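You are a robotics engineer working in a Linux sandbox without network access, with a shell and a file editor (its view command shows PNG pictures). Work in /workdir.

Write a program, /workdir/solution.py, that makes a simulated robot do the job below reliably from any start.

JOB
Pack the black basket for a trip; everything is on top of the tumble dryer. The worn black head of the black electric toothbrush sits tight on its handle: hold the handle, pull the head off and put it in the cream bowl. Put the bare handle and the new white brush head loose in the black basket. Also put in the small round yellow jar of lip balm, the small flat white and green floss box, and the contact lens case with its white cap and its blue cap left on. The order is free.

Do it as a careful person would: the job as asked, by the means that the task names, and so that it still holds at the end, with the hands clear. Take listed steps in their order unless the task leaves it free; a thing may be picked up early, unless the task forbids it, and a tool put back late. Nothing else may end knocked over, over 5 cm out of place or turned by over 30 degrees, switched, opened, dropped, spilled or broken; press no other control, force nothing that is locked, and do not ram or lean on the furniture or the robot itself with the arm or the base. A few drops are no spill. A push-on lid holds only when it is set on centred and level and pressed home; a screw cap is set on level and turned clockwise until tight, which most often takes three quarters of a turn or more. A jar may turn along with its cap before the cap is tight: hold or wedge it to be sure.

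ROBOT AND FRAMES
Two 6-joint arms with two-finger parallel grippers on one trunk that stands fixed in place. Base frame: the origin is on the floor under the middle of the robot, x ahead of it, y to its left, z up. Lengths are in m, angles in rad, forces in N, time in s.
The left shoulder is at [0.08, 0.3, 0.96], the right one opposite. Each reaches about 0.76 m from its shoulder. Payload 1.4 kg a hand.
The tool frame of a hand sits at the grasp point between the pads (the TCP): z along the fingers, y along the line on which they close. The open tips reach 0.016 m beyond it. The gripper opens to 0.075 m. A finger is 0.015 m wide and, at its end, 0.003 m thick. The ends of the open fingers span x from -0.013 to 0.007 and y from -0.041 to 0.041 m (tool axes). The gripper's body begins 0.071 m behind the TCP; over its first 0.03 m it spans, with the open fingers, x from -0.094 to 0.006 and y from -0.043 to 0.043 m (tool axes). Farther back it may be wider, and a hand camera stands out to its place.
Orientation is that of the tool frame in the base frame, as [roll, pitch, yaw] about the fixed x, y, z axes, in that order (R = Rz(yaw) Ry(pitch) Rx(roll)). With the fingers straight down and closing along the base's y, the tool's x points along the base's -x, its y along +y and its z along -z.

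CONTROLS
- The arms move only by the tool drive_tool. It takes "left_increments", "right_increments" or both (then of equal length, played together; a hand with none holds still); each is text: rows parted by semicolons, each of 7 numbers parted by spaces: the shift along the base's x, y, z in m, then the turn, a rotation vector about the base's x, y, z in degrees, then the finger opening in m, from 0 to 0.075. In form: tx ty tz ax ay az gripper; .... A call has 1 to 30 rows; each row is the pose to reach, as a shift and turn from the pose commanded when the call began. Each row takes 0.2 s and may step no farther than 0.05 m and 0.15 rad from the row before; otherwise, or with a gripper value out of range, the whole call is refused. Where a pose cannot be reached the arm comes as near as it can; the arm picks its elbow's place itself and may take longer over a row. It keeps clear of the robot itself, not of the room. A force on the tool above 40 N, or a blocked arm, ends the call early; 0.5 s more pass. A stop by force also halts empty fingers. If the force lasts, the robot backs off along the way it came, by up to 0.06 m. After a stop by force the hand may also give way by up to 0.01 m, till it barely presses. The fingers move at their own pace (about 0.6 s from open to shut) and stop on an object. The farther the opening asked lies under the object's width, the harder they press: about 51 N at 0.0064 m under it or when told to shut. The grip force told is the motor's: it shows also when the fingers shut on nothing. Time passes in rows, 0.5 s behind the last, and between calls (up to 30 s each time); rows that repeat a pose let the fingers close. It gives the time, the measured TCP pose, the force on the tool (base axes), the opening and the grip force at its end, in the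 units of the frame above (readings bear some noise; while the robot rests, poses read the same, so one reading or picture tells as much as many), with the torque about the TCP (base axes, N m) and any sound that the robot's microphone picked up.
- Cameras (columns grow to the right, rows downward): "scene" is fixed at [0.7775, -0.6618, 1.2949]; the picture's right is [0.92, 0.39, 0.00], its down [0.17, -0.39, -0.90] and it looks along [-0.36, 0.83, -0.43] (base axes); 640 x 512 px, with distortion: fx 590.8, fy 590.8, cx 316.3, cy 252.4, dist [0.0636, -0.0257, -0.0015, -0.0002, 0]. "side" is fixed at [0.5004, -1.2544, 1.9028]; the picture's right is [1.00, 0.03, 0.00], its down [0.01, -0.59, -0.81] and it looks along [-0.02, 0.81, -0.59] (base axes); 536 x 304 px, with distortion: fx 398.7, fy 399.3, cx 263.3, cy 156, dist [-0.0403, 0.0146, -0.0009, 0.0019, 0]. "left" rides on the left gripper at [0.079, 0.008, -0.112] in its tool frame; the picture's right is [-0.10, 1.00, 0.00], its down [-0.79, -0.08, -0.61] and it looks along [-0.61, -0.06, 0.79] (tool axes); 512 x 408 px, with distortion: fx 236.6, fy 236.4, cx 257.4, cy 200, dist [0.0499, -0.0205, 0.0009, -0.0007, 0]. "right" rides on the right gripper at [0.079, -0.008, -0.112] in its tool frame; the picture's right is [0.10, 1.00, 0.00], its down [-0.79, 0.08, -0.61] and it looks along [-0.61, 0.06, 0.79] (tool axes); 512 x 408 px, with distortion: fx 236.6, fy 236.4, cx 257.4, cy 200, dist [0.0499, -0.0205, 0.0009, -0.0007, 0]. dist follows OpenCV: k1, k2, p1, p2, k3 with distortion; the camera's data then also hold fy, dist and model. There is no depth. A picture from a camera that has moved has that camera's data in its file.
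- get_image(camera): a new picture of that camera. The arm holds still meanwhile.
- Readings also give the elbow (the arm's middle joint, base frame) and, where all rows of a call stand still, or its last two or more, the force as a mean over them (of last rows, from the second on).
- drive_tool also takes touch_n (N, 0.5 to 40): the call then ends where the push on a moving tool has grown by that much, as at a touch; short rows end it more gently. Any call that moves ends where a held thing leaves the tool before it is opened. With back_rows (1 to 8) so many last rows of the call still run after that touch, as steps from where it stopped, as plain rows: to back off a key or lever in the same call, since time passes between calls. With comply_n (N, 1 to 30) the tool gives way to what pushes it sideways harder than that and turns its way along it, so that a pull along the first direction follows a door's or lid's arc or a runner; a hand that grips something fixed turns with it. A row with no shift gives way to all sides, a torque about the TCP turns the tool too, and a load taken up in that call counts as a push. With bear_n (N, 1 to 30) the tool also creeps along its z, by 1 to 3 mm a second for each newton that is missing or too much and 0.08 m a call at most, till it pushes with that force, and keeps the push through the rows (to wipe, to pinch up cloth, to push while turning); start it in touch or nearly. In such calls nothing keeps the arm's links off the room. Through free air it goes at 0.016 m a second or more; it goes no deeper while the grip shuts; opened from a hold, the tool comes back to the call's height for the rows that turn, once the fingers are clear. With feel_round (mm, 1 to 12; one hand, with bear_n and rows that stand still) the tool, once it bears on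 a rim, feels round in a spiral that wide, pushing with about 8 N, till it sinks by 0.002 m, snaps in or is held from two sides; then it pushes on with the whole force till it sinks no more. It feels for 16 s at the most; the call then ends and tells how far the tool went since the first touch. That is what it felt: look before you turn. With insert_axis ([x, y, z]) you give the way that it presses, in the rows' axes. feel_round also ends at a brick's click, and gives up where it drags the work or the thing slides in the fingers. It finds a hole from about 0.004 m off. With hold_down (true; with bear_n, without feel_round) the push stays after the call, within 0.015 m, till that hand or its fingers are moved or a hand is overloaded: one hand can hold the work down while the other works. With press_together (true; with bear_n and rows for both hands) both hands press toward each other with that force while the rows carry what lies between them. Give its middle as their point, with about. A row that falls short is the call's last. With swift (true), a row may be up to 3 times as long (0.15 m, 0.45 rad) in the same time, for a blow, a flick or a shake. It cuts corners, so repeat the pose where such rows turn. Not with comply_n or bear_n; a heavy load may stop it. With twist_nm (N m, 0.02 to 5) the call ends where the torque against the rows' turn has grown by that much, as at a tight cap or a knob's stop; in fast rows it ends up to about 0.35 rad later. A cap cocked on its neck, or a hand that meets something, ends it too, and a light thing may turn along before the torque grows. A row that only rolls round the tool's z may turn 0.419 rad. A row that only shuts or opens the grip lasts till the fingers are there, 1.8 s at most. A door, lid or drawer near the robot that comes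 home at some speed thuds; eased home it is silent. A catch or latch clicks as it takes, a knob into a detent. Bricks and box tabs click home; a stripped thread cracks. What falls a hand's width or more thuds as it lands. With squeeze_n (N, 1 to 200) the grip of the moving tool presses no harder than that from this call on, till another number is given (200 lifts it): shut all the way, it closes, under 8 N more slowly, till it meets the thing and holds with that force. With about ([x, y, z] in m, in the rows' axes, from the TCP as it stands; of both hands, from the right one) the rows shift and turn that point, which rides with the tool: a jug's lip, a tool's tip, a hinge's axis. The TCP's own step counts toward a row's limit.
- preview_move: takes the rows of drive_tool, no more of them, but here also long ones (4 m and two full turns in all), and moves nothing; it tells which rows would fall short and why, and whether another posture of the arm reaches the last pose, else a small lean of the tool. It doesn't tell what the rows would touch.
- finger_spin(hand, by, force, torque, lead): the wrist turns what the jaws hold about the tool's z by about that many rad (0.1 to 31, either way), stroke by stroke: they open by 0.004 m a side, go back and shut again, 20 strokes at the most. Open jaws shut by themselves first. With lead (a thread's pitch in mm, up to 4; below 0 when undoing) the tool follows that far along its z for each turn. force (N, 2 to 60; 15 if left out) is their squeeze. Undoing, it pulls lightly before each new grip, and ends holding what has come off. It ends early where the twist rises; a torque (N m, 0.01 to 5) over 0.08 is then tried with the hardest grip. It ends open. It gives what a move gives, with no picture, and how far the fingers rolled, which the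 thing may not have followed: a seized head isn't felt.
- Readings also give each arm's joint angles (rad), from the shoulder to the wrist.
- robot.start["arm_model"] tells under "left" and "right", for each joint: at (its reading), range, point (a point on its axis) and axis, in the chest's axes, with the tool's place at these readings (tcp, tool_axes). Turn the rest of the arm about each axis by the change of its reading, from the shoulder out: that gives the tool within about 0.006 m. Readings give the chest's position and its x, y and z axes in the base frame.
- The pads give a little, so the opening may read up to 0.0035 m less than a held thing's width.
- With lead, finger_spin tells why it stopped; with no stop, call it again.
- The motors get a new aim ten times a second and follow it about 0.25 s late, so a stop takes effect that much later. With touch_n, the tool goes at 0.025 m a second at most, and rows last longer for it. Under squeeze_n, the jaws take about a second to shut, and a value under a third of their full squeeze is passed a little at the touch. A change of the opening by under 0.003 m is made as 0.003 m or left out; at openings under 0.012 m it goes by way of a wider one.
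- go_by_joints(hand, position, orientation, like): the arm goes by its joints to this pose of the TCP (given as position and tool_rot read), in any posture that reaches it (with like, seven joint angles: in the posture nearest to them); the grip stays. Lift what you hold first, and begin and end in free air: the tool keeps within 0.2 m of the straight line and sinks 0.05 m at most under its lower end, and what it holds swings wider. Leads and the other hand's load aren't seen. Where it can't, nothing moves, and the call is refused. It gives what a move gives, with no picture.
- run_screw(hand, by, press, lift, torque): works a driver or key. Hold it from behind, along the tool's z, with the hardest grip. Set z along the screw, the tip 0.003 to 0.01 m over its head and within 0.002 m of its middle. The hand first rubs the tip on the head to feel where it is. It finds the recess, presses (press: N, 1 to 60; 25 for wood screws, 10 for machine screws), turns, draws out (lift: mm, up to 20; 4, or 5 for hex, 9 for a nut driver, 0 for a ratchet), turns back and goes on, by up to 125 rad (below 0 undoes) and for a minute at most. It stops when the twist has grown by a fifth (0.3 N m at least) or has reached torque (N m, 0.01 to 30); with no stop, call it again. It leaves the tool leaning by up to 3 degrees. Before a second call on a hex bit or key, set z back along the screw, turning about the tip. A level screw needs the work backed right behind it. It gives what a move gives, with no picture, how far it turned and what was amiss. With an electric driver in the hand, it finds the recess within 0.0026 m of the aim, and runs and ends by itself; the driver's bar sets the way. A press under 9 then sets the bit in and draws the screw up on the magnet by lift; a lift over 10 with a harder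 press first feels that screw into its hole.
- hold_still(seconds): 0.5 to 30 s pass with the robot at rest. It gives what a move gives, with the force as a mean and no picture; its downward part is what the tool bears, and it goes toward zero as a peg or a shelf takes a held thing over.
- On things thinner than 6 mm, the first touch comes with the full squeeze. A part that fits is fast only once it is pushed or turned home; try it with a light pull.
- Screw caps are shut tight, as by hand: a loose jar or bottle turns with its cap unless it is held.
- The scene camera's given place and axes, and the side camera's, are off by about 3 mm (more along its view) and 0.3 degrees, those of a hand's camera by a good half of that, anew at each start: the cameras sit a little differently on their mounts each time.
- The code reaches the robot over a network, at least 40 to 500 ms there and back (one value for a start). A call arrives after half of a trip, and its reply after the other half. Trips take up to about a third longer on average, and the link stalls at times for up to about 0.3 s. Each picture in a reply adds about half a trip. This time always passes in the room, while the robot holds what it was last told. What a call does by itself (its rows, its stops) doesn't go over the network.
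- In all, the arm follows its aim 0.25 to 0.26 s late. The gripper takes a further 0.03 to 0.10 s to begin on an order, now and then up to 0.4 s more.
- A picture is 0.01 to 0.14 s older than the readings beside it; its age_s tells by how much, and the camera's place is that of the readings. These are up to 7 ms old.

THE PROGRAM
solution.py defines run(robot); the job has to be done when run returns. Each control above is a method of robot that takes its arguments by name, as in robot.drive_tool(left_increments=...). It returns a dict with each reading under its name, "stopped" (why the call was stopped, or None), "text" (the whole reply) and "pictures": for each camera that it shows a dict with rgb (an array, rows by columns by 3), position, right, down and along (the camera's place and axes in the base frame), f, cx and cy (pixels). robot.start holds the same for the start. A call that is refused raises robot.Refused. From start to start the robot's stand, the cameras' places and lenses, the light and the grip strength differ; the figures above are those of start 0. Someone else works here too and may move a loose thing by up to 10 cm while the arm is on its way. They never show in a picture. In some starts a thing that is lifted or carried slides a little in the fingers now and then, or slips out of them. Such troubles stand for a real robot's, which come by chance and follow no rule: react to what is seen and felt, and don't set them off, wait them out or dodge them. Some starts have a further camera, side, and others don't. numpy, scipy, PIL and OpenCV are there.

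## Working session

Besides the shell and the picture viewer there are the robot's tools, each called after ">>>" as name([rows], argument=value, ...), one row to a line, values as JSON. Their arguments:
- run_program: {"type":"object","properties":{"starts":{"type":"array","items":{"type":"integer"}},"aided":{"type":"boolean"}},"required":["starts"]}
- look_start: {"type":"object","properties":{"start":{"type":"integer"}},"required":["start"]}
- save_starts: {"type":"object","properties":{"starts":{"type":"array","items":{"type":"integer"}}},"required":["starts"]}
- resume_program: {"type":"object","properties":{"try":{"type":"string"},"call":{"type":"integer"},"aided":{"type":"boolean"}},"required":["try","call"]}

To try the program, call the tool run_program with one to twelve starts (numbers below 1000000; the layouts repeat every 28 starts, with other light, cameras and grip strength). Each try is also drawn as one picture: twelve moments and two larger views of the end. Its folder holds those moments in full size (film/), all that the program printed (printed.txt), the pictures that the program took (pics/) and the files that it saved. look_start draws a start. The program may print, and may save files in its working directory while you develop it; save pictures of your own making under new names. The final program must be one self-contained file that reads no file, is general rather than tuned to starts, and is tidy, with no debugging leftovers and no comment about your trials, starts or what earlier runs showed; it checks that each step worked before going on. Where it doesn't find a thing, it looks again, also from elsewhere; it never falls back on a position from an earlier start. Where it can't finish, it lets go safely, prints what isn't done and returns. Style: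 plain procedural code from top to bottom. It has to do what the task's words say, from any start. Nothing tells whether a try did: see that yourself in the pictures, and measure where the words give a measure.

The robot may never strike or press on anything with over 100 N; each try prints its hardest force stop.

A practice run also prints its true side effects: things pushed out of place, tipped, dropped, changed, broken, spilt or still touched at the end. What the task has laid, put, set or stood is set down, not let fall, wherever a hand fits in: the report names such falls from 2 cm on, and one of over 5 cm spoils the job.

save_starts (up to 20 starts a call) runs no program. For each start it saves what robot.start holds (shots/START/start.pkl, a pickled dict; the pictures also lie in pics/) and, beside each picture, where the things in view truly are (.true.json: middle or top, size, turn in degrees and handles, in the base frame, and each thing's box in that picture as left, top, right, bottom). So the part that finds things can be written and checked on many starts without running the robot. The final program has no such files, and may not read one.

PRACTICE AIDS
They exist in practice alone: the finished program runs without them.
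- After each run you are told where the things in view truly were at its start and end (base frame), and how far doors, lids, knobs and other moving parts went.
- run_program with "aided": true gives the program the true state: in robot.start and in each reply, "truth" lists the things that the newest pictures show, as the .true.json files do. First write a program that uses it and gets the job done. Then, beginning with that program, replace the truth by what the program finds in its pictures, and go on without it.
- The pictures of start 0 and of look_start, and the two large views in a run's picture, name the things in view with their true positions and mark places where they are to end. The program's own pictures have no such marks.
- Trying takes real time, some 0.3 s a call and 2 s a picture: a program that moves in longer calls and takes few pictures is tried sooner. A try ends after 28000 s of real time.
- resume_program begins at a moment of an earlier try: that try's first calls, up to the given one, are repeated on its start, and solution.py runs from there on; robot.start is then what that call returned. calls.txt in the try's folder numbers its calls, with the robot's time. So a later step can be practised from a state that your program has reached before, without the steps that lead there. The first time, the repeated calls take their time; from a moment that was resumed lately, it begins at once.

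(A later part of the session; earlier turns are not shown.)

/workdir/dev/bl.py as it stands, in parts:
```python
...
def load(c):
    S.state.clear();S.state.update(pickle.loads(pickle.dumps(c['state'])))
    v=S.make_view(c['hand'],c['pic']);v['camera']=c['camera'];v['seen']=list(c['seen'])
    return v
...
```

```bash
cd /workdir && cat src/3_motion.py; cat dev/build.py; cat dev/ev.sh; cat dev/expB.py
```

```text
# ---------------------------------------------------------------- keeping clear

def shell(layers, spacing):
    """Points on a body whose layers are given as z, lowest x, highest x, lowest y and highest y."""
    points = []
    for lower, upper in zip(layers, layers[1:]):
        for z, x0, x1, y0, y1 in np.linspace(lower, upper, int((lower[0] - upper[0]) / spacing) + 2):
            corners = np.array([(x0, y0, z), (x1, y0, z), (x1, y1, z), (x0, y1, z), (x0, y0, z)])
            for start, end in zip(corners, corners[1:]):
                points.append(np.linspace(start, end, int(np.linalg.norm(end - start) / spacing) + 1, endpoint=False))
    return np.unique(np.concatenate(points).round(5), axis=0)


FINGER = shell([(0.016, -0.008, 0.007, 0, 0.003), (-0.05, -0.07, 0.008, 0, 0.025),
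                (-0.071, -0.08, 0.008, 0, 0.025)], 0.011)
HOUSING = np.concatenate([
    shell([(-0.071, -0.094, 0.006, -0.043, 0.043), (-0.1, -0.094, 0.006, -0.043, 0.043)], 0.016),
    shell([(-0.13, -0.11, 0.0, -0.05, 0.05), (-0.23, -0.11, 0.0, -0.05, 0.05)], 0.04),
    shell([(-0.105, 0.0, 0.06, -0.008, 0.008), (-0.12, 0.0, 0.06, -0.008, 0.008)], 0.017),
    shell([(-0.098, 0.06, 0.1, -0.022, 0.022), (-0.135, 0.06, 0.1, -0.022, 0.022)], 0.015)])


def hand_points(gap):
    finger = FINGER + [0, gap / 2, 0]
    return np.concatenate([finger, finger * [1, -1, 1], HOUSING])


def thing_points(name):
    """Points on the box round a thing, with its rounded corners."""
    length, width, corner, height, _ = THINGS[name]["size"]
    ring = slab(length, width, corner, 0, THINGS[name].get("middle", 0))[::3]
    ring = np.concatenate([np.linspace(start, end, int(np.linalg.norm(end - start) / 0.015) + 1, endpoint=False)
                           for start, end in zip(ring, np.roll(ring, -1, 0))])
    return np.concatenate([ring, ring + [0, 0, height]])


def distance_to(name, pose, points, kind="solid"):
    """How far points are from a thing: as a "solid", from a "hollow" vessel's walls or from their "inside" alone."""
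    length, width, corner, height, taper = THINGS[name]["size"]
    x, y, z = np.moveaxis(moved(inv(pose).astype(np.float32), points), -1, 0)
    x, y = np.abs(x - THINGS[name].get("middle", 0)) - length + corner, np.abs(y) - width + corner
    side = np.hypot(np.maximum(x, 0), np.maximum(y, 0)) + np.minimum(np.maximum(x, y), 0) - corner
    if taper:
        inner = -side - WALL - taper * np.clip(1 - z / height, 0, 1)
        side = dict(solid=side - 0.004, hollow=np.maximum(side - 0.004, inner), inside=inner)[kind]
    return np.hypot(np.maximum(side, 0), np.maximum(z - height, 0)) + np.minimum(np.maximum(side, z - height), 0)


def clearance(poses, points, things, kind="solid"):
    """For each pose, how far the points that ride on it stay from these things (FAR at the most)."""
    cloud = moved(poses.astype(np.float32), points.astype(np.float32))
    least = np.full(cloud.shape[:-1], FAR, np.float32)
    for name, pose in things.items():
        box = moved(pose, thing_points(name))
        low, high = box.min(0) - FAR, box.max(0) + FAR
        near = cloud[..., 2] < high[2]
        for axis in (0, 1):
            near &= (cloud[..., axis] > low[axis]) & (cloud[..., axis] < high[axis])
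        least[near] = np.minimum(least[near], distance_to(name, pose, cloud[near], kind))
    return least.min(-1)


def apart(poses, points, others):
    """For each pose, how far the points that ride on it stay from other points (2 FAR at the most)."""
    return np.minimum(cKDTree(others).query(moved(poses, points), distance_upper_bound=2 * FAR)[0].min(-1), 2 * FAR)


def lowest(poses, points):
    """For each pose, how high the lowest of its points is over the top."""
    return (poses[..., 2, :3] @ points.T).min(-1) + poses[..., 2, 3] - top()


def over_top(points):
    """How far points lie inside the part of the top that things were seen to stand on."""
    near, far = state["known top"]
    return np.minimum(points[..., :2] - near, far - points[..., :2]).min(-1)


def drop_margin(name, points):
    """How far a carried thing at these points is from falling where it could not be fetched back."""
    inside = over_top(points) + 0.015
    if name not in ("worn head", "toothbrush"):
        return inside
    local = np.abs(moved(inv(state["places"]["basket"]), points))[..., :2]
    return np.minimum(inside, (local - THINGS["basket"]["size"][:2]).max(-1) - 0.01)


def obstacles(*apart_from):
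    return {name: pose for name, pose in state["places"].items() if name not in apart_from}


def load_points(hand):
    """Points of what the hand holds, in the tool's frame."""
    if hand not in state["held"]:
        return np.zeros((0, 3))
    name, pose = state["held"][hand]
    return moved(pose, thing_points(name))


def other_hand(hand):
    return HANDS[hand == "left"]


def body_of(hand):
    """Points of a hand and its load, where they are now."""
    return moved(tool_pose(hand), np.concatenate([hand_points(finger_gap(hand)), load_points(hand)]))


def best_of(merit, low, high, count=300, rounds=7):
    """The values between low and high with the highest merit, and that merit, by ever closer sampling."""
    random = np.random.default_rng(0)
    low, high = np.array(low, float), np.array(high, float)
    values = random.uniform(low, high, (6 * count, len(low)))
    merits = merit(*values.T)
    for width in 0.16 * 0.68 ** np.arange(rounds):
        kept = np.argsort(-merits)[:count // 15]
        fresh = values[random.choice(kept, count)] + width * (high - low) * random.normal(size=(count, len(low)))
        fresh = np.clip(fresh, low, high)
        values, merits = np.concatenate([values[kept], fresh]), np.r_[merits[kept], merit(*fresh.T)]
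    return values[merits.argmax()], merits.max()


def shortfall(value, wanted):
    return np.maximum(wanted - value, 0)


# ---------------------------------------------------------------- moving

def bearing(hand, poses):
    """The direction from the shoulder to these poses."""
    shoulder = moved(state["chest"], np.array(state["arms"][hand]["point"][:1]))[0]
    return np.arctan2(poses[..., 1, 3] - shoulder[1], poses[..., 0, 3] - shoulder[0])


def leaned_out(hand, poses, angles):
    """The poses with the fingers turned away from the shoulder by these angles."""
    way = bearing(hand, poses)
    zero = np.zeros(np.broadcast(way, angles).shape)
    return displaced(poses, np.stack([zero, zero, zero, angles * np.sin(way), -angles * np.cos(way), zero], -1))


def within_reach(hand, poses):
    """The poses, leaned out just as far as the arm needs it, and the room that it then has."""
    options = leaned_out(hand, poses[:, None], span(0, 50, 1.5) * DEG)
    room = inverse(hand, options)[1]
    choice = np.minimum(room, 0).argmax(1)
    return options[np.arange(len(poses)), choice], room[np.arange(len(poses)), choice]


def between(start, end, step):
    """Poses from start (left out) to end, a row apart."""
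    change = difference(start, end)
    count = int(max(np.linalg.norm(change[:3]) / step, np.linalg.norm(change[3:]) / ROW_TURN)) + 1
    return list(displaced(start, np.outer(np.arange(1, count + 1) / count, change)))


def as_read(hand, pose):
    """What the arm reads when its tool truly is at this pose."""
    return inv(correction(hand, inverse(hand, pose)[0] - joint_errors(hand), joint_errors(hand))) @ pose


def play(rows, **options):
    """Drives the hands through lists of commanded poses; tells whether they got to the end."""
    count = max(map(len, rows.values()))
    for first in range(0, count, 24):
        batch = {hand: [poses[min(row, len(poses) - 1)] for row in range(first, min(first + 24, count))]
                 for hand, poses in rows.items()}
        for hand, poses in batch.items():
            poses[:1] = between(state["commanded"][hand], poses[0], LONG_STEP)
            changes = [difference(state["commanded"][hand], pose) / np.repeat([1, DEG], 3) for pose in poses]
            options[hand + "_increments"] = "; ".join(
                " ".join(f"{value:.5f}" for value in (*change, state["gaps"][hand])) for change in changes)
        state["reading"] = state["robot"].drive_tool(**options)
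        stopped = bool(state["reading"]["stopped"])
        cut_short = stopped or "out of reach" in state["reading"]["text"]
        for hand, poses in batch.items():
            state["commanded"][hand] = read_pose(hand) if cut_short else poses[-1]
            miss = difference(state["commanded"][hand], poses[-1])
            stopped = stopped or np.linalg.norm(miss[:3]) > 0.025 or np.linalg.norm(miss[3:]) > 0.25
        if stopped:
            return False
    return True


def follow(hand, path, step=ROW_STEP, **options):
    """Moves a hand through true poses."""
    rows = [state["commanded"][hand]]
    for pose in path:
        rows += between(rows[-1], as_read(hand, pose), step)
    return play({hand: rows[1:]}, **options)


def nudge(hand, change, step=ROW_STEP, **options):
    """Shifts and turns the commanded pose of a hand."""
    start = state["commanded"][hand]
    return play({hand: between(start, displaced(start, change), step)}, **options)


def pressing(hand):
    """How far under the hand its command lies."""
    return read_pose(hand)[2, 3] - state["commanded"][hand][2, 3]


def approach(hand, path):
    """Goes from pose to pose, making up for the soft joints each time; tells whether nothing was in the way."""
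    for pose in path:
        miss = difference(read_pose(hand), as_read(hand, pose))
        if np.linalg.norm(miss[:3]) > 0.0015 and not (nudge(hand, miss, 0.012) and pressing(hand) < BLOCKED):
            return False
    return True


def set_gap(hand, gap, **options):
    state["gaps"][hand] = float(np.clip(gap, 0, FULL_OPEN))
    return play({hand: [state["commanded"][hand]] * 2}, **options)


def leeway(path, values, wanted):
    """How far the values along a path stay over the wanted one; near its ends, those of the ends will do."""
    to_ends = np.linalg.norm(path[:, None, :2, 3] - path[[0, -1], :2, 3], axis=-1)
    return (values - np.minimum(wanted, (values[[0, -1]] - 0.003 + 0.4 * to_ends).min(1))).min()


def route(hand, goal):
    """The lowest and straightest way to the goal, up, across and down, that keeps clear; or else the clearest.

    The way is aimed higher by as much as the hand will sink under its load.
    """
    lift = shift(0, 0, THINGS[state["held"][hand][0]].get("sag", 0.003) if hand in state["held"] else 0)
    start, goal = lift @ tool_pose(hand), lift @ goal
    ends = inverse(hand, np.array([start, goal]))[0]
    count = max(len(between(start, goal, ROW_STEP)) + 1, int(np.abs(ends[1] - ends[0]).max() / ROW_TURN) + 2)
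    across = forward(hand, np.linspace(*ends, count))
    across[:, :3, 3] = np.linspace(start[:3, 3], goal[:3, 3], count)
    arc = np.sin(np.linspace(0, np.pi, count))
    load, others = load_points(hand), body_of(other_hand(hand))
    points = np.concatenate([hand_points(max(finger_gap(hand), state["gaps"][hand])), load])
    bends = span(-0.09, 0.09, 0.045) if len(load) else [0]
    options = np.transpose(combinations(span(min(start[2, 3], goal[2, 3]), top() + 0.25, 0.015), bends, bends))
    best, best_margin = None, -np.inf
    for level, x, y in sorted(options, key=lambda option: option[0] + 0.6 * np.hypot(*option[1:])):
        raised = shift(x * arc, y * arc, shortfall(across[:, 2, 3], level)) @ across
        path = np.array([start] + between(start, raised[0], 0.02) + list(raised) + between(raised[-1], goal, 0.02))
        path, room = within_reach(hand, path)
        sunk = inv(lift) @ path
        free = np.minimum(clearance(sunk, points, obstacles()), lowest(sunk, points) + 0.005)
        free = np.minimum(free, apart(sunk, points[::3], others) - 0.005)
        margin = min(leeway(path, free, BERTH), room.min() / 5 + 0.01)
        if len(load):
            inside = drop_margin(state["held"][hand][0], moved(path, load).mean(1))
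            margin = min(margin, 0.2 * leeway(path, inside, 0))
        if margin > best_margin:
            best, best_margin = path[1:], margin
        if margin >= 0:
            break
    return best, best_margin


def note_loss(hand):
    """From now on the hand's load counts as lying somewhere on the top."""
    name, pose = state["held"].pop(hand)
    state["resting"].append(name)
    state["lost"][name] = tool_pose(hand) @ pose
    log("LOST", name, tool_pose(hand))  #D


def gripping(hand):
    """Whether the fingers are still shut on what they last took."""
    return state["gaps"][hand] == 0 and finger_gap(hand) > 0.6 * state["widths"][hand]


def holds(hand):
    """Whether the hand has a load that has not slipped out."""
    if hand in state["held"] and finger_gap(hand) < 0.6 * state["widths"][hand]:
        note_loss(hand)
    return hand in state["held"]


def travel(hand, goal):
    """Takes a hand to a pose in free air; tells whether it got there with all that it held.

    A hand that is held up on its way goes back to where it started.
    """
    loaded, start = holds(hand), tool_pose(hand)
    path, margin = route(hand, goal)
    log("travel", hand, len(path), "margin", margin, "top", path[:, 2, 3].max())  #D
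    if margin < -0.022:
        return False
    arrived = follow(hand, path, LONG_STEP)
    if not arrived:
        set_gap(hand, state["gaps"][hand])
    if holds(hand) != loaded:
        return False
    if not arrived:
        reached = np.linalg.norm(path[:, :3, 3] - tool_pose(hand)[:3, 3], axis=1).argmin()
        follow(hand, [*path[:reached][::-1], start])
    return arrived


import glob,sys
files=sorted(glob.glob('/workdir/src/[0-9]_*.py'))
src=''.join(open(f).read() for f in files)
mode=sys.argv[1] if len(sys.argv)>1 else 'dev'
if mode=='final':
    src=''.join(l for l in src.splitlines(True) if not l.rstrip().endswith('#D')).rstrip()+'\n'
else:
    if mode!='dev': src+=open(mode).read()
    src+=open('/workdir/dev/harness.py').read()
compile(src,'solution.py','exec')
open('/workdir/solution.py','w').write(src)
print(len(src.splitlines()),'lines')
#!/bin/bash
grep -E "STOP|LOST|Error|NOVESSEL|STILL|placed False|click|thud|SHORT|DROP" /workdir/runs/$1*/log.txt | cut -c15-190 | sed 's/\/log.txt//; s/_start/s/'

import pickle as _p, base64 as _b
SNAP='gASVARoAAAAAAAB9lCiMBGFybXOUfZQojARsZWZ0lH2UKIwCYXSUXZQoR79RNATqSowVRz/dymygPEsKRwAAAAAAAAAARz/59weeWfK7Rz/wuLrHEMspRz/5B4lhPTG6R793l8w5/9YPZYwFcmFuZ2WUXZQoXZQoR8AEqisXBP9DR0AIJ8WsRxtIZV2UKEe/+JMBZIQOF0dAAHnV5KODJ2VdlChHAAAAAAAAAABHAAAAAAAAAABlXZQoRz+h37k4m1IAR0AIb0SRKYiQZV2UKEe/+JMBZIQOF0c/+JMBZIQOF2VdlChHP6HfuTibUgBHQAjagElme19lXZQoR8AAedXko4MnR0AAedXko4MnZWWMBXBvaW50lF2UKF2UKEc/rrhR64UeuEc/0zMzMzMzM0e/pPDYRNATqWVdlChHP7R64UeuFHtHP9MzMzMzMzNHAAAAAAAAAABlXZQoRz+0euFHrhR7Rz/TMzMzMzMzRwAAAAAAAAAAZV2UKEc/yWhysCDEnEc/0zTWoWHk90c/zjH4oJAt4GVdlChHP9w6+36Q/5dHP9M5wOvt+kRHP8Vc+qzZ6D5lXZQoRz/ey/sVtXPrRz/TO2RaHKwIRz+32/SH/LkkZV2UKEc/3Em6XjU/fUc/0zZ6D5CWvEc/rX2/SH/LkmVljARheGlzlF2UKF2UKEcAAAAAAAAAAEcAAAAAAAAAAEe/8AAAAAAAAGVdlChHv1IFvAGjbi9HP/AAAAAAAABHAAAAAAAAAABlXZQoRwAAAAAAAAAARwAAAAAAAAAARwAAAAAAAAAAZV2UKEe/UgW8AaNuL0c/8AAAAAAAAEcAAAAAAAAAAGVdlChHv1IFvAGjbi9HP/AAAAAAAABHAAAAAAAAAABlXZQoRz/wAAAAAAAARz9SBbwBo24vRz+BNATqSowVZV2UKEe/gTQE6kqMFUc/ejbi6xxDLUc/7/8uSOinHmVljAZzbGlkZXOUXZQoiYmJiYmJiWWMA3RjcJRdlChHP9mK2rn1WbRHP9MspXp4bCJHv7Lkjopx3mpljAl0b29sX2F4ZXOUXZQoXZQoR7/wAAAAAAAARz9y13MY/FBIR7+BNATqSowVZV2UKEc/c0BOpKjBVUc/8AAAAAAAAEe/ec4HX2/SIGVdlChHP4E0BOpKjBVHv3o24uscQy1Hv+//Lkjopx5lZXWMBXJpZ2h0lH2UKGgFXZQoRz9BChN/OMVDRz/dzTWoWHk+RwAAAAAAAAAARz/6CwSrYGt7Rz/wxwZOzposRz/5Bhpg1FYuR79slw97ngYQZWgHXZQoXZQoR8AEqisXBP9D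R0AIJ8WsRxtIZV2UKEe/+JMBZIQOF0dAAHnV5KODJ2VdlChHAAAAAAAAAABHAAAAAAAAAABlXZQoRz+h37k4m1IAR0AIb0SRKYiQZV2UKEe/+JMBZIQOF0c/+JMBZIQOF2VdlChHP6HfuTibUgBHQAjagElme19lXZQoR8AAedXko4MnR0AAedXko4MnZWVoEF2UKF2UKEc/rrhR64UeuEe/0zMzMzMzM0e/pPDYRNATqWVdlChHP7R64UeuFHtHv9MzMzMzMzNHAAAAAAAAAABlXZQoRz+0euFHrhR7R7/TMzMzMzMzRwAAAAAAAAAAZV2UKEc/yWu5jH4oJEe/0zGPxQSBb0c/zjH4oJAt4GVdlChHP9w2ETQE6ktHv9Mv7FbVz6tHP8UyYXwb2lFlXZQoRz/evTw2ETQFR7/TL+xW1c+rRz+3cxj8UEgXZV2UKEc/3DYRNATqS0e/0yylenhsIkc/rNNahYeT3mVlaBldlChdlChHAAAAAAAAAABHAAAAAAAAAABHP/AAAAAAAABlXZQoR79AYk3S8an8Rz/wAAAAAAAARwAAAAAAAAAAZV2UKEcAAAAAAAAAAEcAAAAAAAAAAEcAAAAAAAAAAGVdlChHv0BiTdLxqfxHP/AAAAAAAABHAAAAAAAAAABlXZQoR79AYk3S8an8Rz/wAAAAAAAARwAAAAAAAAAAZV2UKEe/8AAAAAAAAEe/QGJN0vGp/Ec/Ojbi6xxDLWVdlChHvzo24uscQy1HP3txdY4hllNHv/AAAAAAAABlZWgiXZQoiYmJiYmJiWVoJF2UKEc/2WOIZZSvT0e/0yEtdzGPxUe/sx+KCQLeAWVoJl2UKF2UKEe/8AAAAAAAAEe/b/Lkjopx3kc/Ojbi6xxDLWVdlChHv2/y5I6Kcd5HP/AAAAAAAABHP3txdY4hllNlXZQoR786NuLrHEMtRz97cXWOIZZTR7/wAAAAAAAAZWV1dYwFY2hlc3SUjBZudW1weS5fY29yZS5tdWx0aWFycmF5lIwMX3JlY29uc3RydWN0lJOUjAVudW1weZSMB25kYXJyYXmUk5RLAIWUQwFilIeUUpQoSwFLBEsEhpRoUIwFZHR5cGWUk5SMAmY4lImIh5RSlChLA4wBPJROTk5K/////0r/////SwB0lGKJQ4AAAAAAAADwPwAAAAAAAAAAAAAAAAAAAAAtQxzr4jYavwAAAAAAAAAAAAAAAAAA8D8AAAAAAAAAAAAAAAAAAACAAAAAAAAAAAAAAAAAAAAAAAAAAAAAAPA/9GxWfa627j8AAAAAAAAAAAAAAAAAAAAAAAAAAAAAAAAAAAAAAADwP5R0lGKMCGVzdGltYXRllGhPaFJLAIWUaFSHlFKUKEsBSxCFlGhZjAJmOJSJiIeUUpQoSwNoXU5OTkr/////Sv////9LAHSUYolDgAb8RJyOkJa/Kx8v8ILunT8hPXr64o2Sv99XEY+EVrE/qpDFu8zclj+Gz2T2R6mWP8vPV1ou2J8/2s/fRO3kkr8WqFuEe3CWP9eKESMR9aW/XrAbT00BmT91U+z5cf+Uv0kFop4DIOs/tQ217nqQ3j/H/qz1YDm2PzODzUBieIc/lHSUYowGc3ByZWFklGhPaFJLAIWUaFSHlFKUKEsBSxBLEIaUaFmMAmY4lImIh5RSlChLA2hdTk5OSv////9K/////0sAdJRiiUIACAAAkuNYYVDyAT+O0WJ/UDjnPkqh6as9EfC+1Srn4EOL0D6mLNlgWhLxPuyrOTgAfe4+Wp8TC3xw6b4l+fQDguT3vj16wGuqqgE/FdAZAmfW3b6dJldlfvawPj0Novscapk+c5mMDUz7oz4sRJ4r6ciqvmOv9hOUp+W+iHwTx/eR6r7QzGJ/UDjnPrzPequesBY/sVrDouX7Fb+WUjeMTRr0PmfnK8RlfsS+bPXchEb7676M/2gHvpT/vvzSLVXKhNE+76kQtjxJ4T6gkadJWhTpvkYAAcyKI7K+k+JtsYESzb4W/jAsU3/QvsOg1qSatuo+MlJ8UXxX7L5CCtRP4M70voew6as9EfC+4V/DouX7Fb9jzQnNjIMkP2P+IeBV+xm/rnt7pdi2zz5OHJYF8VLzPhhqC2P0fQI/G9R0SVCa4D4yOd0id7L+Ps26EfPOjQG/GiCELjpMrz6XdpGD2ierPo7dO2tV7Oa+V9hNI+Hg7r5hyavpWIHyPhJTqDlQTfs+Nlvn4EOL0D7SYzeMTRr0PngDIuBV+xm/mZSh4CoiHD/HFAa5dFbIvq3dDfOyU/C+07koyZju4L6yfxcOSJ/mvg3hc/OtcAG/IIuefLAfBT8eRi/57Jt2Pq6Pf3pYXsI+BZ0SJ06k6z4+hyUqCL7NPtwvawV0Zta+jUA2+Zrx4L5L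L9lgWhLxPs7PK8RlfsS+IiV7pdi2zz5HzQW5dFbIvu4gghGDCAA/zcdxH6+J8D6VMBQa63ufvs5abvYjwIA+6/oAZ9dvvT4NBHzqLqDCvhva951QQrK+f86A82kbw76OOp8ef5ihvieFZyRqrok+aaMnmLhnoD4iFMmkCwbWPhixOTgAfe4+dPDchEb7674PE5YF8VLzPqHVDfOyU/C+GMhxH6+J8D6Ql0B7GrsEP47fl87Dk6k+xUKVxSWt0r5f5w+f9x7bPj0wOgsNNsO+9zO2aa1/yr6P/avyi2jcvpCMypXHbII+0wKvANPZvr40pG+9WU2MPqNyMkdT7fE+RKQTC3xw6b7gAWkHvpT/vsJjC2P0fQI/4KIoyZju4L5/mxMa63ufvhMimM7Dk6k+3WnMZnvc/j7v2UE67AraPhZWN9hw4eW+kOogx9O10D4CySYNJcbgPgP0sJK+R9k+vlP005QKcL5etslxbUvYvmTqv/bKzuM+ixR6W2oH7D648PQDguT3vnvrLVXKhNE+c3F0SVCa4D6aOxcOSJ/mvv5xcPYjwIA+pTCVxSWt0r5DpkE67AraPvKsT6Q+sBA/y60iIahqFb9iIvA4kRX6PuMT62vWPcy+Zc/GKkBn4L6hmmbWQDPLvsPd3upNvtQ+4hUiuJ7p4z7QtFFipr/xPr5nwGuqqgE/aGUQtjxJ4T5fn90id7L+PiX4c/OtcAG/3gMBZ9dvvT4m3w+f9x7bPl0DN9hw4eW+laAiIahqFb9BPhQvvMsoP8JPyL6n6Rq/GAY13Nutxj62F8lctN/jPqjwzq2ejOa+4NLCSbFh3r4k+JnLVLTrvvtvS/eZ7ve+d18ZAmfW3b6MU6dJWhTpvqTYEfPOjQG/+ZSefLAfBT8TK3zqLqDCvo1ROgsNNsO+IHQgx9O10D5L7+84kRX6PqZDyL6n6Rq/NRqLTZ8WGD9VDjC2PdDGPgEPAcLAbJa+CWIsIngC6z6bxOPUfqOzPpI6HSzpoME+Gocp3bZmwj4qIldlfvawPuMEAcyKI7K+oXqELjpMrz7pByz57Jt2Pu7a951QQrK+UzO2aa1/yr41ySYNJcbgPgwJ62vWPcy+mf803Nutxj7QDTC2PdDGPuIY4i38MPo+iOwfxfXz5j4sBEg45CWFPmh/rteU96q+ZxGQ567zpb7nIIgBTJzZvo3Eofscapk+H9ptsYESzb74HpKD2ierPvt0f3pYXsI+GNKA82kbw76dAazyi2jcvm38sJK+R9k+kM3GKkBn4L4wJslctN/jPq3mAsLAbJa+6+wfxfXz5j41hG0/FSz7PsqGge+iNbE+7Ql89UuNuL6RB1aq+UqivqERs2Pxqee+aUqNDUz7oz5J5zAsU3/QvvbkO2tV7Oa+SpYSJ06k6z58b58ef5ihvjQPypXHbII+hrb405QKcL4YAGfWQDPLvn3Ezq2ejOa+rE4sIngC6z7JPUg45CWFPl2pge+iNbE+Q+Qimv6E0T4id1/RdXGGvrHTdfzOG5++Y6U45vVls74SB54r6ciqvtGj1qSatuo+pttNI+Hg7r7vhiUqCL7NPhZTZyRqrok+TAevANPZvr4CvclxbUvYvl7L3upNvtQ+8LPCSbFh3r4viePUfqOzPnh/rteU96q+VwB89UuNuL7NaF/RdXGGviAGmobIOtE+BTBmkWq9ur6IDICGSCu9vmev9hOUp+W+EFR8UXxX7L7dvavpWIHyPqwHawV0Zta+nNonmLhnoD6SaHC9WU2MPrvnv/bKzuM+/SAiuJ7p4z4sKZrLVLTrvrnTHSzpoME+ZRWQ567zpb79IVaq+UqivnPxdPzOG5++zhxmkWq9ur4UjkYGEsPcPkmDJ95X2uU+m3sTx/eR6r5yCtRP4M70vs05qDlQTfs+Gxc2+Zrx4L7xHsmkCwbWPlF1MkdT7fE+jA16W2oH7D5XvVFipr/xPuWdS/eZ7ve+JLEq3bZmwj6OIYgBTJzZvkAVs2Pxqee+qzE45vVls75+5H+GSCu9vv2BJ95X2uU+Md/0BqUHDD+UdJRijAZwbGFjZXOUfZQojAZiYXNrZXSUaE9oUksAhZRoVIeUUpQoSwFLBEsEhpRoWYwCZjiUiYiHlFKUKEsDaF1OTk5K/////0r/////SwB0lGKJQ4CXzNFJdv/vPwrIwpVAeIe/AAAAAAAAAAC1DbXuepDePwrIwpVAeIc/l8zRSXb/7z8AAAAAAAAAAMf+rPVgObY/AAAAAAAAAAAAAAAAAAAAAAAAAAAAAPA/SQWingMg6z8AAAAAAAAAAAAAAAAAAAAAAAAAAAAAAAAAAAAAAADwP5R0lGKMBGJvd2yUaE9oUksAhZRoVIeUUpQoSwFLBEsEhpRogIlDgHr6/////+8/PqzL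bD7Nor4AAAAAAAAAAAKL6xfOo+M/PqzLbD7Noj56+v/////vPwAAAAAAAAAA77U44Iyq1T8AAAAAAAAAAAAAAAAAAAAAAAAAAAAA8D8qswtqNBvrPwAAAAAAAAAAAAAAAAAAAAAAAAAAAAAAAAAAAAAAAPA/lHSUYowDbXVnlGhPaFJLAIWUaFSHlFKUKEsBSwRLBIaUaICJQ4Bm///////vP5grLH5m0oi+AAAAAAAAAAAWYQO3KJvmP5grLH5m0og+Zv//////7z8AAAAAAAAAAAgLzWNtwLi/AAAAAAAAAAAAAAAAAAAAAAAAAAAAAPA/KrMLajQb6z8AAAAAAAAAAAAAAAAAAAAAAAAAAAAAAAAAAAAAAADwP5R0lGJ1jARoZWxklH2UKIwEbGVmdJSMCXdvcm4gaGVhZJRoT2hSSwCFlGhUh5RSlChLAUsESwSGlGhZjAJmOJSJiIeUUpQoSwNoXU5OTkr/////Sv////9LAHSUYolDgDY08c7UoeW/lPiGpMeSfL9LJZQ8ZJTnv83wwhDkeoA/RqEeoVrgg7+ChtPlnP/vP9/P87X2cUK/7KBCrtQSAj8RJ15yI5TnP0FbB9XXu3s/baVszB+i5b/fHV51dStpPwAAAAAAAAAAAAAAAAAAAAAAAAAAAAAAAAAAAAAAAPA/lHSUYoaUjAVyaWdodJSMBmhhbmRsZZRoT2hSSwCFlGhUh5RSlChLAUsESwSGlGiciUOApMy4sRU/6j8IHAXoYTotP8GQjMJxTuK/J/mZVNGgRD9P2foJNc5zv2yD8EKv/++/CZz/ngL+fb9A722DG7IkP3tP5f5GTuK/yD2LtQb3gT859xA20T7qvy4NmQlxZpU/AAAAAAAAAAAAAAAAAAAAAAAAAAAAAAAAAAAAAAAA8D+UdJRihpR1jAZwYWNrZWSUfZQojAVmbG9zc5RoT2hSSwCFlGhUh5RSlChLAUsESwSGlGhZjAJmOJSJiIeUUpQoSwNoXU5OTkr/////Sv////9LAHSUYolDgOL/kKhrh1G/IAu8zP7/7z8AAAAAAAAAAGhUZf9fRKC/IAu8zP7/77/i/5Coa4dRvwAAAAAAAAAA1yoEEaFGbr8AAAAAAAAAAAAAAAAAAAAAAAAAAAAA8D/6fmq8dJNoPwAAAAAAAAAAAAAAAAAAAAAAAAAAAAAAAAAAAAAAAPA/lHSUYowIbGlwIGJhbG2UaE9oUksAhZRoVIeUUpQoSwFLBEsEhpRos4lDgF/0q7Ijou4/pVUPbfeA0r8AAAAAAAAAAFEgqHQarqY/pVUPbfeA0j9f9KuyI6LuPwAAAAAAAAAAuwzO2Q1riz8AAAAAAAAAAAAAAAAAAAAAAAAAAAAA8D/6fmq8dJNoPwAAAAAAAAAAAAAAAAAAAAAAAAAAAAAAAAAAAAAAAPA/lHSUYowJbGVucyBjYXNllGhPaFJLAIWUaFSHlFKUKEsBSwRLBIaUaLOJQ4DKlYxK1NOmP6k1fpfa9++/AAAAAAAAAAB96guV2P6AP6k1fpfa9+8/ypWMStTTpj8AAAAAAAAAAIm1tXV0EF6/AAAAAAAAAAAAAAAAAAAAAAAAAAAAAPA/+n5qvHSTaD8AAAAAAAAAAAAAAAAAAAAAAAAAAAAAAAAAAAAAAADwP5R0lGKMCG5ldyBoZWFklGhPaFJLAIWUaFSHlFKUKEsBSwRLBIaUaLOJQ4BJi+8BB47vvwZeN3z2RsW/AAAAAAAAAABjOpjHM1abvwZeN3z2RsU/SYvvAQeO778AAAAAAAAAAOr4gWMfzYE/AAAAAAAAAAAAAAAAAAAAAAAAAAAAAPA/nMQgsHJokT8AAAAAAAAAAAAAAAAAAAAAAAAAAAAAAAAAAAAAAADwP5R0lGJ1jAljb21tYW5kZWSUfZQojARsZWZ0lGhPaFJLAIWUaFSHlFKUKEsBSwRLBIaUaFmMAmY4lImIh5RSlChLA2hdTk5OSv////9K/////0sAdJRiiUOAZl91HNXE179bfaHFgnHrP201DfMnxdY/XXU/uOLq0j/YJLw+U5zkP6IwNVtncuA/Y2GbUU8h4r986f+rYvGwP7La6ZVoZuW/h7+XBfkvkz/hfJ/CtMjnv4SDr8p2juw/AAAAAAAAAAAAAAAAAAAAAAAAAAAAAAAAAAAAAAAA8D+UdJRijAVyaWdodJRoT2hSSwCFlGhUh5RSlChLAUsESwSGlGjViUOA6LlvBCOT2z+XUOPI/pzrv3EvVd/O5tC/3PTQt+Sq2z/G77YDnGnov8vM+FPFJeC/7ah/3CPe2T/BFjKHi9u/v7Den66x2d6/Ce6HLDb7mz+xmayx7wXsv1uxv+yePOw/AAAAAAAAAAAAAAAAAAAAAAAAAAAAAAAAAAAAAAAA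8D+UdJRidYwEZ2Fwc5R9lCiMBGxlZnSURwAAAAAAAAAAjAVyaWdodJRHAAAAAAAAAAB1jAZ3aWR0aHOUfZQojARsZWZ0lEc/hEZzgdfb9YwFcmlnaHSURz+b2lEZzgdfdYwEbG9zdJR9lIwHcmVzdGluZ5RdlCiMA211Z5SMBGJvd2yUZYwJa25vd24gdG9wlGhPaFJLAIWUaFSHlFKUKEsBSwKFlGhZjAJmOJSJiIeUUpQoSwNoXU5OTkr/////Sv////9LAHSUYolDEBF5T26gKdY/fsKr3iSGwr+UdJRiaE9oUksAhZRoVIeUUpQoSwFLAoWUaPWJQxBA/8KJHnLnP7n94RhRQtc/lHSUYoaUdS4='
def run(robot):
    state.update(_p.loads(_b.b64decode(SNAP)))
    state["robot"]=robot; state["reading"]=robot.start
    for h in HANDS: state["commanded"][h]=read_pose(h)
    h="left"; home=state["commanded"][h].copy(); start=tool_pose(h)
    G=shift(0.5958,0.3157,0.9552);G[:3,:3]=Rotation.from_euler("xyz",[2.798,0.445,2.258]).as_matrix()
    goal=correction(h,inverse(h,G)[0],joint_errors(h))@G
    pts=np.concatenate([hand_points(0.01),load_points(h)])
    def way(level,x,y):
        ends = inverse(h, np.array([start, goal]))[0]; count=16
        across = forward(h, np.linspace(*ends, count)); across[:, :3, 3] = np.linspace(start[:3, 3], goal[:3, 3], count)
        arc = np.sin(np.linspace(0, np.pi, count))
        raised = shift(x * arc, y * arc, shortfall(across[:, 2, 3], level)) @ across
        path = np.array([start] + between(start, raised[0], 0.02) + list(raised) + between(raised[-1], goal, 0.02))
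        return within_reach(h,path)[0]
    for opt in [(0.978,0,0),(0.948,-0.045,0),(0.88,-0.045,0),(0.963,0,0),(0.948,0,0)]:
        path=way(*opt)
        dense=np.array([q for a,b in zip(path,path[1:]) for q in between(a,b,0.004)])
        c=clearance(dense,pts,{"basket":state["places"]["basket"]}).min()
        c2=clearance(path,pts,{"basket":state["places"]["basket"]}).min()
        follow(h,path[1:],LONG_STEP)
        txt=[l for l in state["reading"]["text"].splitlines() if "reach" in l or "heard" in l]
        robot.get_image(camera="scene"); robot.get_image(camera="left")
        t=truth("black brush basket"); w=truth("worn brush head")
        print(opt,len(path)-1,"clr %.3f %.3f"%(c,c2),t and (t["centre"],t["yaw"]),w and (w["centre"],w["foot_top_z"]),"model foot %.3f"%(lowest(tool_pose(h),load_points(h))+top()),txt)
        follow(h,way(1.03,-0.045,0.045)[::-1],LONG_STEP)
        approach(h,[start])
```

```bash
cd /workdir/dev && cat > t37.py <<'E'
import pickle,numpy as np
R=pickle.load(open('/tmp/b0.pkl','rb'))+pickle.load(open('/tmp/b1.pkl','rb'))
print(len(R),'ok',sum(r[3] for r in R),'time mean',np.mean([r[7] for r in R]),max(r[7] for r in R))
rows=[]
for run,i,known,ok,est,t,trace,sec in R:
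    tr=[x for x in trace if x[0]=='basket']
    loose=[x for x in tr if x[5]]
    if not ok or not loose: continue
    acc=[x for x in loose if np.allclose(x[1],est)]
    if not acc: continue
    a=acc[0]
    if t is None: d=None
    else:
        d=(np.hypot(est[0]-t[0],est[1]-t[1]),((est[2]-t[2]+np.pi/2)%np.pi-np.pi/2))
    rows.append((run,i,known,est.round(3),d,a[2],a[3],a[4],[(round(x[2],2),round(x[3],2)) for x in tr if not x[5]]))
print(len(rows),'loose accepted; known:',sum(r[2] for r in rows))
for r in rows:
    if r[2] or (r[4] and r[4][0]>0.04): print(r[0],r[1],r[2],r[3],None if r[4] is None else np.round(r[4],3),'q%.2f v%.2f s%.1f'%r[5:8],r[8])
q=np.array([r[5:7] for r in rows if not r[2]]);print(np.percentile(q,[0,5,25,50,100],axis=0))
E
python t37.py
```

```text
3747 ok 3257 time mean 0.24562798813880204 1.827038288116455
97 loose accepted; known: 18
022_start31 167 True [ 0.634 -0.077  1.592] [ 0.118 -1.55 ] q0.71 v0.43 s4.9 [(np.float64(0.81), np.float64(0.22)), (np.float64(0.81), np.float64(0.22))]
024_start52 105 True [ 0.544 -0.062  2.723] [0.007 0.018] q1.00 v0.55 s0.8 [(np.float64(0.17), np.float64(0.51)), (np.float64(0.15), np.float64(0.53))]
024_start52 107 True [ 0.538 -0.1    2.328] [0.01  0.024] q1.00 v0.44 s1.9 [(np.float64(0.33), np.float64(0.5)), (np.float64(0.44), np.float64(0.5))]
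024_start52 109 True [ 0.532 -0.131  2.089] [0.016 0.012] q0.71 v0.47 s0.6 [(np.float64(0.15), np.float64(0.42)), (np.float64(0.18), np.float64(0.41))]
024_start52 111 True [ 0.52  -0.113  2.108] [0.008 0.014] q1.00 v0.85 s0.2 [(np.float64(0.28), np.float64(0.88)), (np.float64(0.43), np.float64(0.87))]
024_start52 133 True [ 0.522 -0.121  2.113] [0.006 0.018] q0.70 v0.49 s0.0 [(np.float64(0.64), np.float64(0.54)), (np.float64(0.64), np.float64(0.54))]
024_start52 190 True [ 0.48  -0.257  0.009] None q0.70 v0.54 s11.0 [(np.float64(0.04), np.float64(0.87)), (np.float64(0.04), np.float64(0.88))]
024_start52 192 True [ 0.41  -0.235  0.026] None q0.71 v0.57 s1.5 [(np.float64(0.03), np.float64(0.85)), (np.float64(0.03), np.float64(0.85))]
025_start58 168 True [ 0.646 -0.172  0.547] [0.262 0.547] q0.66 v0.40 s2.6 [(np.float64(0.9), np.float64(0.14)), (np.float64(0.9), np.float64(0.14))]
029_start2 120 True [ 0.496  0.011 -0.142] [ 0.003 -0.003] q1.00 v0.46 s1.9 [(np.float64(0.18), np.float64(0.38)), (np.float64(0.2), np.float64(0.37))]
037_start49 183 True [0.521 0.511 1.667] [ 0.531 -1.475] q0.65 v0.47 s0.7 [(np.float64(0.0), np.float64(0.0)), (np.float64(0.0), np.float64(0.0))]
037_start70 165 True [0.453 0.528 3.181] [0.499 0.039] q0.65 v0.45 s26.4 [(np.float64(0.0), np.float64(0.0)), (np.float64(0.0), np.float64(0.0))]
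024_start49 174 True [0.63  0.465 0.026] [0.496 0.026] q0.66 v0.46 s0.8 [(np.float64(0.0), np.float64(0.0)), (np.float64(0.0), np.float64(0.0))]
024_start49 180 True [0.613 0.472 0.023] [0.5   0.023] q0.80 v0.43 s13.9 [(np.float64(0.0), np.float64(0.0)), (np.float64(0.0), np.float64(0.0))]
026_start3 104 True [ 0.533 -0.01   3.255] [ 0.004 -0.026] q1.00 v0.55 s3.4 [(np.float64(0.46), np.float64(0.47)), (np.float64(0.54), np.float64(0.52))]
027_start67 181 True [0.479 0.521 1.601] [ 0.492 -1.541] q0.66 v0.43 s4.2 [(np.float64(0.0), np.float64(0.0)), (np.float64(0.0), np.float64(0.0))]
027_start69 170 True [ 0.705 -0.155  2.044] [ 0.326 -1.098] q0.76 v0.63 s22.6 [(np.float64(1.0), np.float64(0.09)), (np.float64(1.0), np.float64(0.09))]
032_start102 125 True [ 0.309  0.5   -0.309] [ 0.565 -0.309] q0.65 v0.48 s1.1 [(np.float64(0.0), np.float64(0.0)), (np.float64(0.0), np.float64(0.0))]
[[0.96666667 0.6407767 ]
 [0.9747973  0.65972424]
 [0.99132883 0.75114679]
 [1.         0.8125    ]
 [1.         0.91666667]]
```

```bash
cd /workdir/dev && cat > t37.py <<'E'
import pickle,numpy as np
R=pickle.load(open('/tmp/b0.pkl','rb'))+pickle.load(open('/tmp/b1.pkl','rb'))
last={}
F=[];T=[]
for run,i,known,ok,est,t,trace,sec in R:
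    if t is not None: last[run]=t
    t=last.get(run)
    if t is None: continue
    for x in trace:
        if x[0]=='basket' and x[5]:
            d=np.hypot(x[1][0]-t[0],x[1][1]-t[1]); a=abs((x[1][2]-t[2]+np.pi/2)%np.pi-np.pi/2)
            (T if d<0.035 and a<0.15 else F).append((x[2],x[3],x[4],run,i,known,round(d,3),round(a,2)))
F=[f for f in F if f[1]>=0.35 and f[2]<=35]
F.sort(reverse=True)
for f in F[:14]: print(np.round(f[:3],2),f[3:])
T=[f for f in T if f[1]>=0.35 and f[5]]
T.sort()
print(len(T))
for f in T[:40]: print(np.round(f[:3],2),f[3:])
E
python t37.py; cat t32.py; cat t35.py
```

```text
[0.99 0.38 0.81] ('026_start3', 101, True, np.float64(0.063), np.float64(1.56))
[0.81 0.35 1.06] ('037_start102', 186, True, np.float64(0.508), np.float64(1.53))
[ 0.8   0.43 14.04] ('024_start49', 180, True, np.float64(0.5), np.float64(0.02))
[ 0.8   0.43 13.93] ('024_start49', 180, True, np.float64(0.5), np.float64(0.02))
[ 0.76  0.63 22.62] ('027_start69', 170, True, np.float64(0.326), np.float64(1.1))
[0.75 0.36 0.12] ('037_start102', 186, True, np.float64(0.514), np.float64(1.53))
[ 0.75  0.46 11.16] ('024_start52', 190, True, np.float64(0.083), np.float64(0.03))
[ 0.74  0.46 11.29] ('024_start52', 190, True, np.float64(0.083), np.float64(0.03))
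[0.73 0.65 6.42] ('027_start69', 170, True, np.float64(0.324), np.float64(1.13))
[0.71 0.35 0.43] ('024_start46', 146, True, np.float64(0.523), np.float64(1.45))
[0.71 0.38 5.91] ('022_start31', 167, True, np.float64(0.257), np.float64(0.52))
[0.71 0.57 1.5 ] ('024_start52', 192, True, np.float64(0.059), np.float64(0.01))
[0.71 0.43 4.88] ('022_start31', 167, True, np.float64(0.118), np.float64(1.55))
[0.71 0.41 4.  ] ('022_start31', 167, True, np.float64(0.117), np.float64(1.57))
31
[0.   0.35 0.  ] ('037_start62', 197, True, np.float64(0.033), np.float64(0.0))
[0.15 0.93 0.04] ('024_start52', 188, True, np.float64(0.034), np.float64(0.13))
[0.22 0.63 0.23] ('024_start52', 207, True, np.float64(0.034), np.float64(0.12))
[0.26 0.53 0.09] ('024_start52', 184, True, np.float64(0.031), np.float64(0.06))
[ 0.36  0.5  13.75] ('024_start52', 105, True, np.float64(0.009), np.float64(0.04))
[0.64 0.35 0.17] ('028_start80', 175, True, np.float64(0.022), np.float64(0.01))
[0.7  0.49 0.05] ('024_start52', 133, True, np.float64(0.006), np.float64(0.02))
[0.7  0.49 0.1 ] ('024_start52', 133, True, np.float64(0.006), np.float64(0.02))
[0.71 0.47 0.58] ('024_start52', 109, True, np.float64(0.016), np.float64(0.01))
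[0.97 0.4  2.44] ('026_start3', 101, True, np.float64(0.002), np.float64(0.01))
[0.98 0.38 2.05] ('024_start52', 109, True, np.float64(0.007), np.float64(0.01))
[0.99 0.55 2.95] ('026_start3', 104, True, np.float64(0.004), np.float64(0.03))
[0.99 0.55 3.72] ('026_start3', 104, True, np.float64(0.004), np.float64(0.03))
[1.   0.37 0.41] ('024_start52', 109, True, np.float64(0.007), np.float64(0.01))
[1.   0.37 0.82] ('024_start52', 109, True, np.float64(0.007), np.float64(0.01))
[1.   0.44 1.94] ('024_start52', 107, True, np.float64(0.01), np.float64(0.02))
[1.   0.44 2.15] ('024_start52', 107, True, np.float64(0.01), np.float64(0.02))
[1.   0.44 2.87] ('024_start52', 107, True, np.float64(0.01), np.float64(0.02))
[1.   0.44 5.35] ('024_start52', 107, True, np.float64(0.01), np.float64(0.02))
[1.   0.44 6.37] ('024_start52', 107, True, np.float64(0.01), np.float64(0.02))
[1.   0.46 1.65] ('029_start2', 120, True, np.float64(0.002), np.float64(0.0))
[1.   0.46 2.9 ] ('029_start2', 120, True, np.float64(0.003), np.float64(0.0))
[1.   0.46 1.92] ('029_start2', 120, True, np.float64(0.003), np.float64(0.0))
[1.   0.55 0.77] ('024_start52', 105, True, np.float64(0.007), np.float64(0.02))
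[1.   0.55 0.79] ('024_start52', 105, True, np.float64(0.007), np.float64(0.02))
[1.   0.55 1.44] ('024_start52', 105, True, np.float64(0.007), np.float64(0.02))
[1.   0.55 3.26] ('024_start52', 105, True, np.float64(0.007), np.float64(0.02))
[1.   0.55 3.37] ('026_start3', 104, True, np.float64(0.004), np.float64(0.03))
[1.   0.85 0.23] ('024_start52', 111, True, np.float64(0.008), np.float64(0.01))
[1.   0.85 0.43] ('024_start52', 111, True, np.float64(0.007), np.float64(0.01))
[1.   0.85 0.93] ('024_start52', 111, True, np.float64(0.008), np.float64(0.01))
import pickle,json,cv2,numpy as np
from lib import *
from scipy.spatial.transform import Rotation as R
start,L=pickle.load(open('/workdir/runs/039_start106/log.pkl','rb'))
n,k,o,snap=L[171]   # state just after the look that follows the re-grip
i=170
print(L[i][0]); pic=L[i][2]['pictures']['right']; snap0=L[i][3]
def cam(p):
    T=S.shift(*p['position']);T[:3,:3]=R.from_matrix(np.transpose([p[k] for k in('right','down','along')])).as_matrix();return T
S.state.update(snap0); mount=S.inv(S.read_pose('right'))@cam(pic)
S.state.update(pickle.loads(pickle.dumps(snap)))
S.log=lambda *a:None; S.errors=lambda v:''
ims=[]
for nm in ('208','210','213','215','226','234'):
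    p=json.load(open(f'/workdir/runs/038_start106/pics/{nm}_right.json'));p['rgb']=cv2.imread(f'/workdir/runs/038_start106/pics/{nm}_right.png')[...,::-1].copy()
    T=cam(p)@S.inv(mount); a=S.inverse('right',T)[0]
    rd=dict(S.state['reading']);rd['right_position']=T[:3,3];rd['right_tool_rot']=R.from_matrix(T[:3,:3]).as_euler('xyz');rd['right_joint angles']=np.insert(a,2,0);S.state['reading']=rd
    v=S.make_view('right',p);S.state['trace']=[]
    ok=S.sight_basket(v)
    print(nm,'tool',S.tool_pose('right')[:3,3].round(3),ok,S.state['estimate'][12:].round(3))
    for t in S.state['trace']: print('    ',t[1].round(3),'q%.2f v%.2f s%.1f'%t[2:5],t[5])
    im=show(v,[('basket',S.state['places']['basket'])],1); h=S.out_of_sight(v,'basket'); im[h]=(im[h]*[.7,.7,1]).astype(np.uint8); ims.append(im)
mont(ims,3,'v.png')
import pickle,json,cv2,numpy as np,warnings,collections
warnings.simplefilter('ignore')
from lib import *
from scipy.spatial.transform import Rotation as R
start,L=pickle.load(open('/workdir/runs/039_start106/log.pkl','rb'))
S.log=lambda *a:None
def setpose(h,p,r):
    T=S.shift(*p);T[:3,:3]=R.from_euler('xyz',r).as_matrix();a=S.inverse(h,T)[0]
    rd=dict(S.state['reading']);rd[h+'_position']=p;rd[h+'_tool_rot']=r;rd[h+'_joint angles']=np.insert(a,2,0);S.state['reading']=rd
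rng=np.random.default_rng(0)
for trial in range(16):
    S.state.update(pickle.loads(pickle.dumps(L[141][3])))
    S.state['estimate'][:12]+=rng.normal(size=12)*0.004
    S.state['places']['basket']=S.shift(*rng.normal(size=2)*0.005)@S.state['places']['basket']
    a,b=S.state['known top'];S.state['known top']=a+rng.normal(size=2)*0.006,b
    setpose('left',[0.5958,0.3157,0.9552],[2.798,0.445,2.258]);goal=S.shift(0,0,rng.normal()*0.004)@S.tool_pose('left')
    setpose('left',[0.2984,0.0876,0.896],[3.107,0.754,2.031]);setpose('right',[0.4288,-0.1229,0.8828],[3.093,0.63,-1.133])
    pts=np.concatenate([S.hand_points(0.01),S.load_points('left')])
    path,m=S.route('left',goal)
    dense=np.array([q for a,b in zip(path,path[1:]) for q in S.between(a,b,0.004)])
    B={'basket':S.state['places']['basket']}
    c=S.clearance(dense,pts,B);i=c.argmin()
    print(len(path),'margin %.4f'%m,'top %.3f'%path[:,2,3].max(),'min clr %.3f'%c[i],dense[i][:3,3].round(3),'mid',path[len(path)//2][:3,3].round(3))
```

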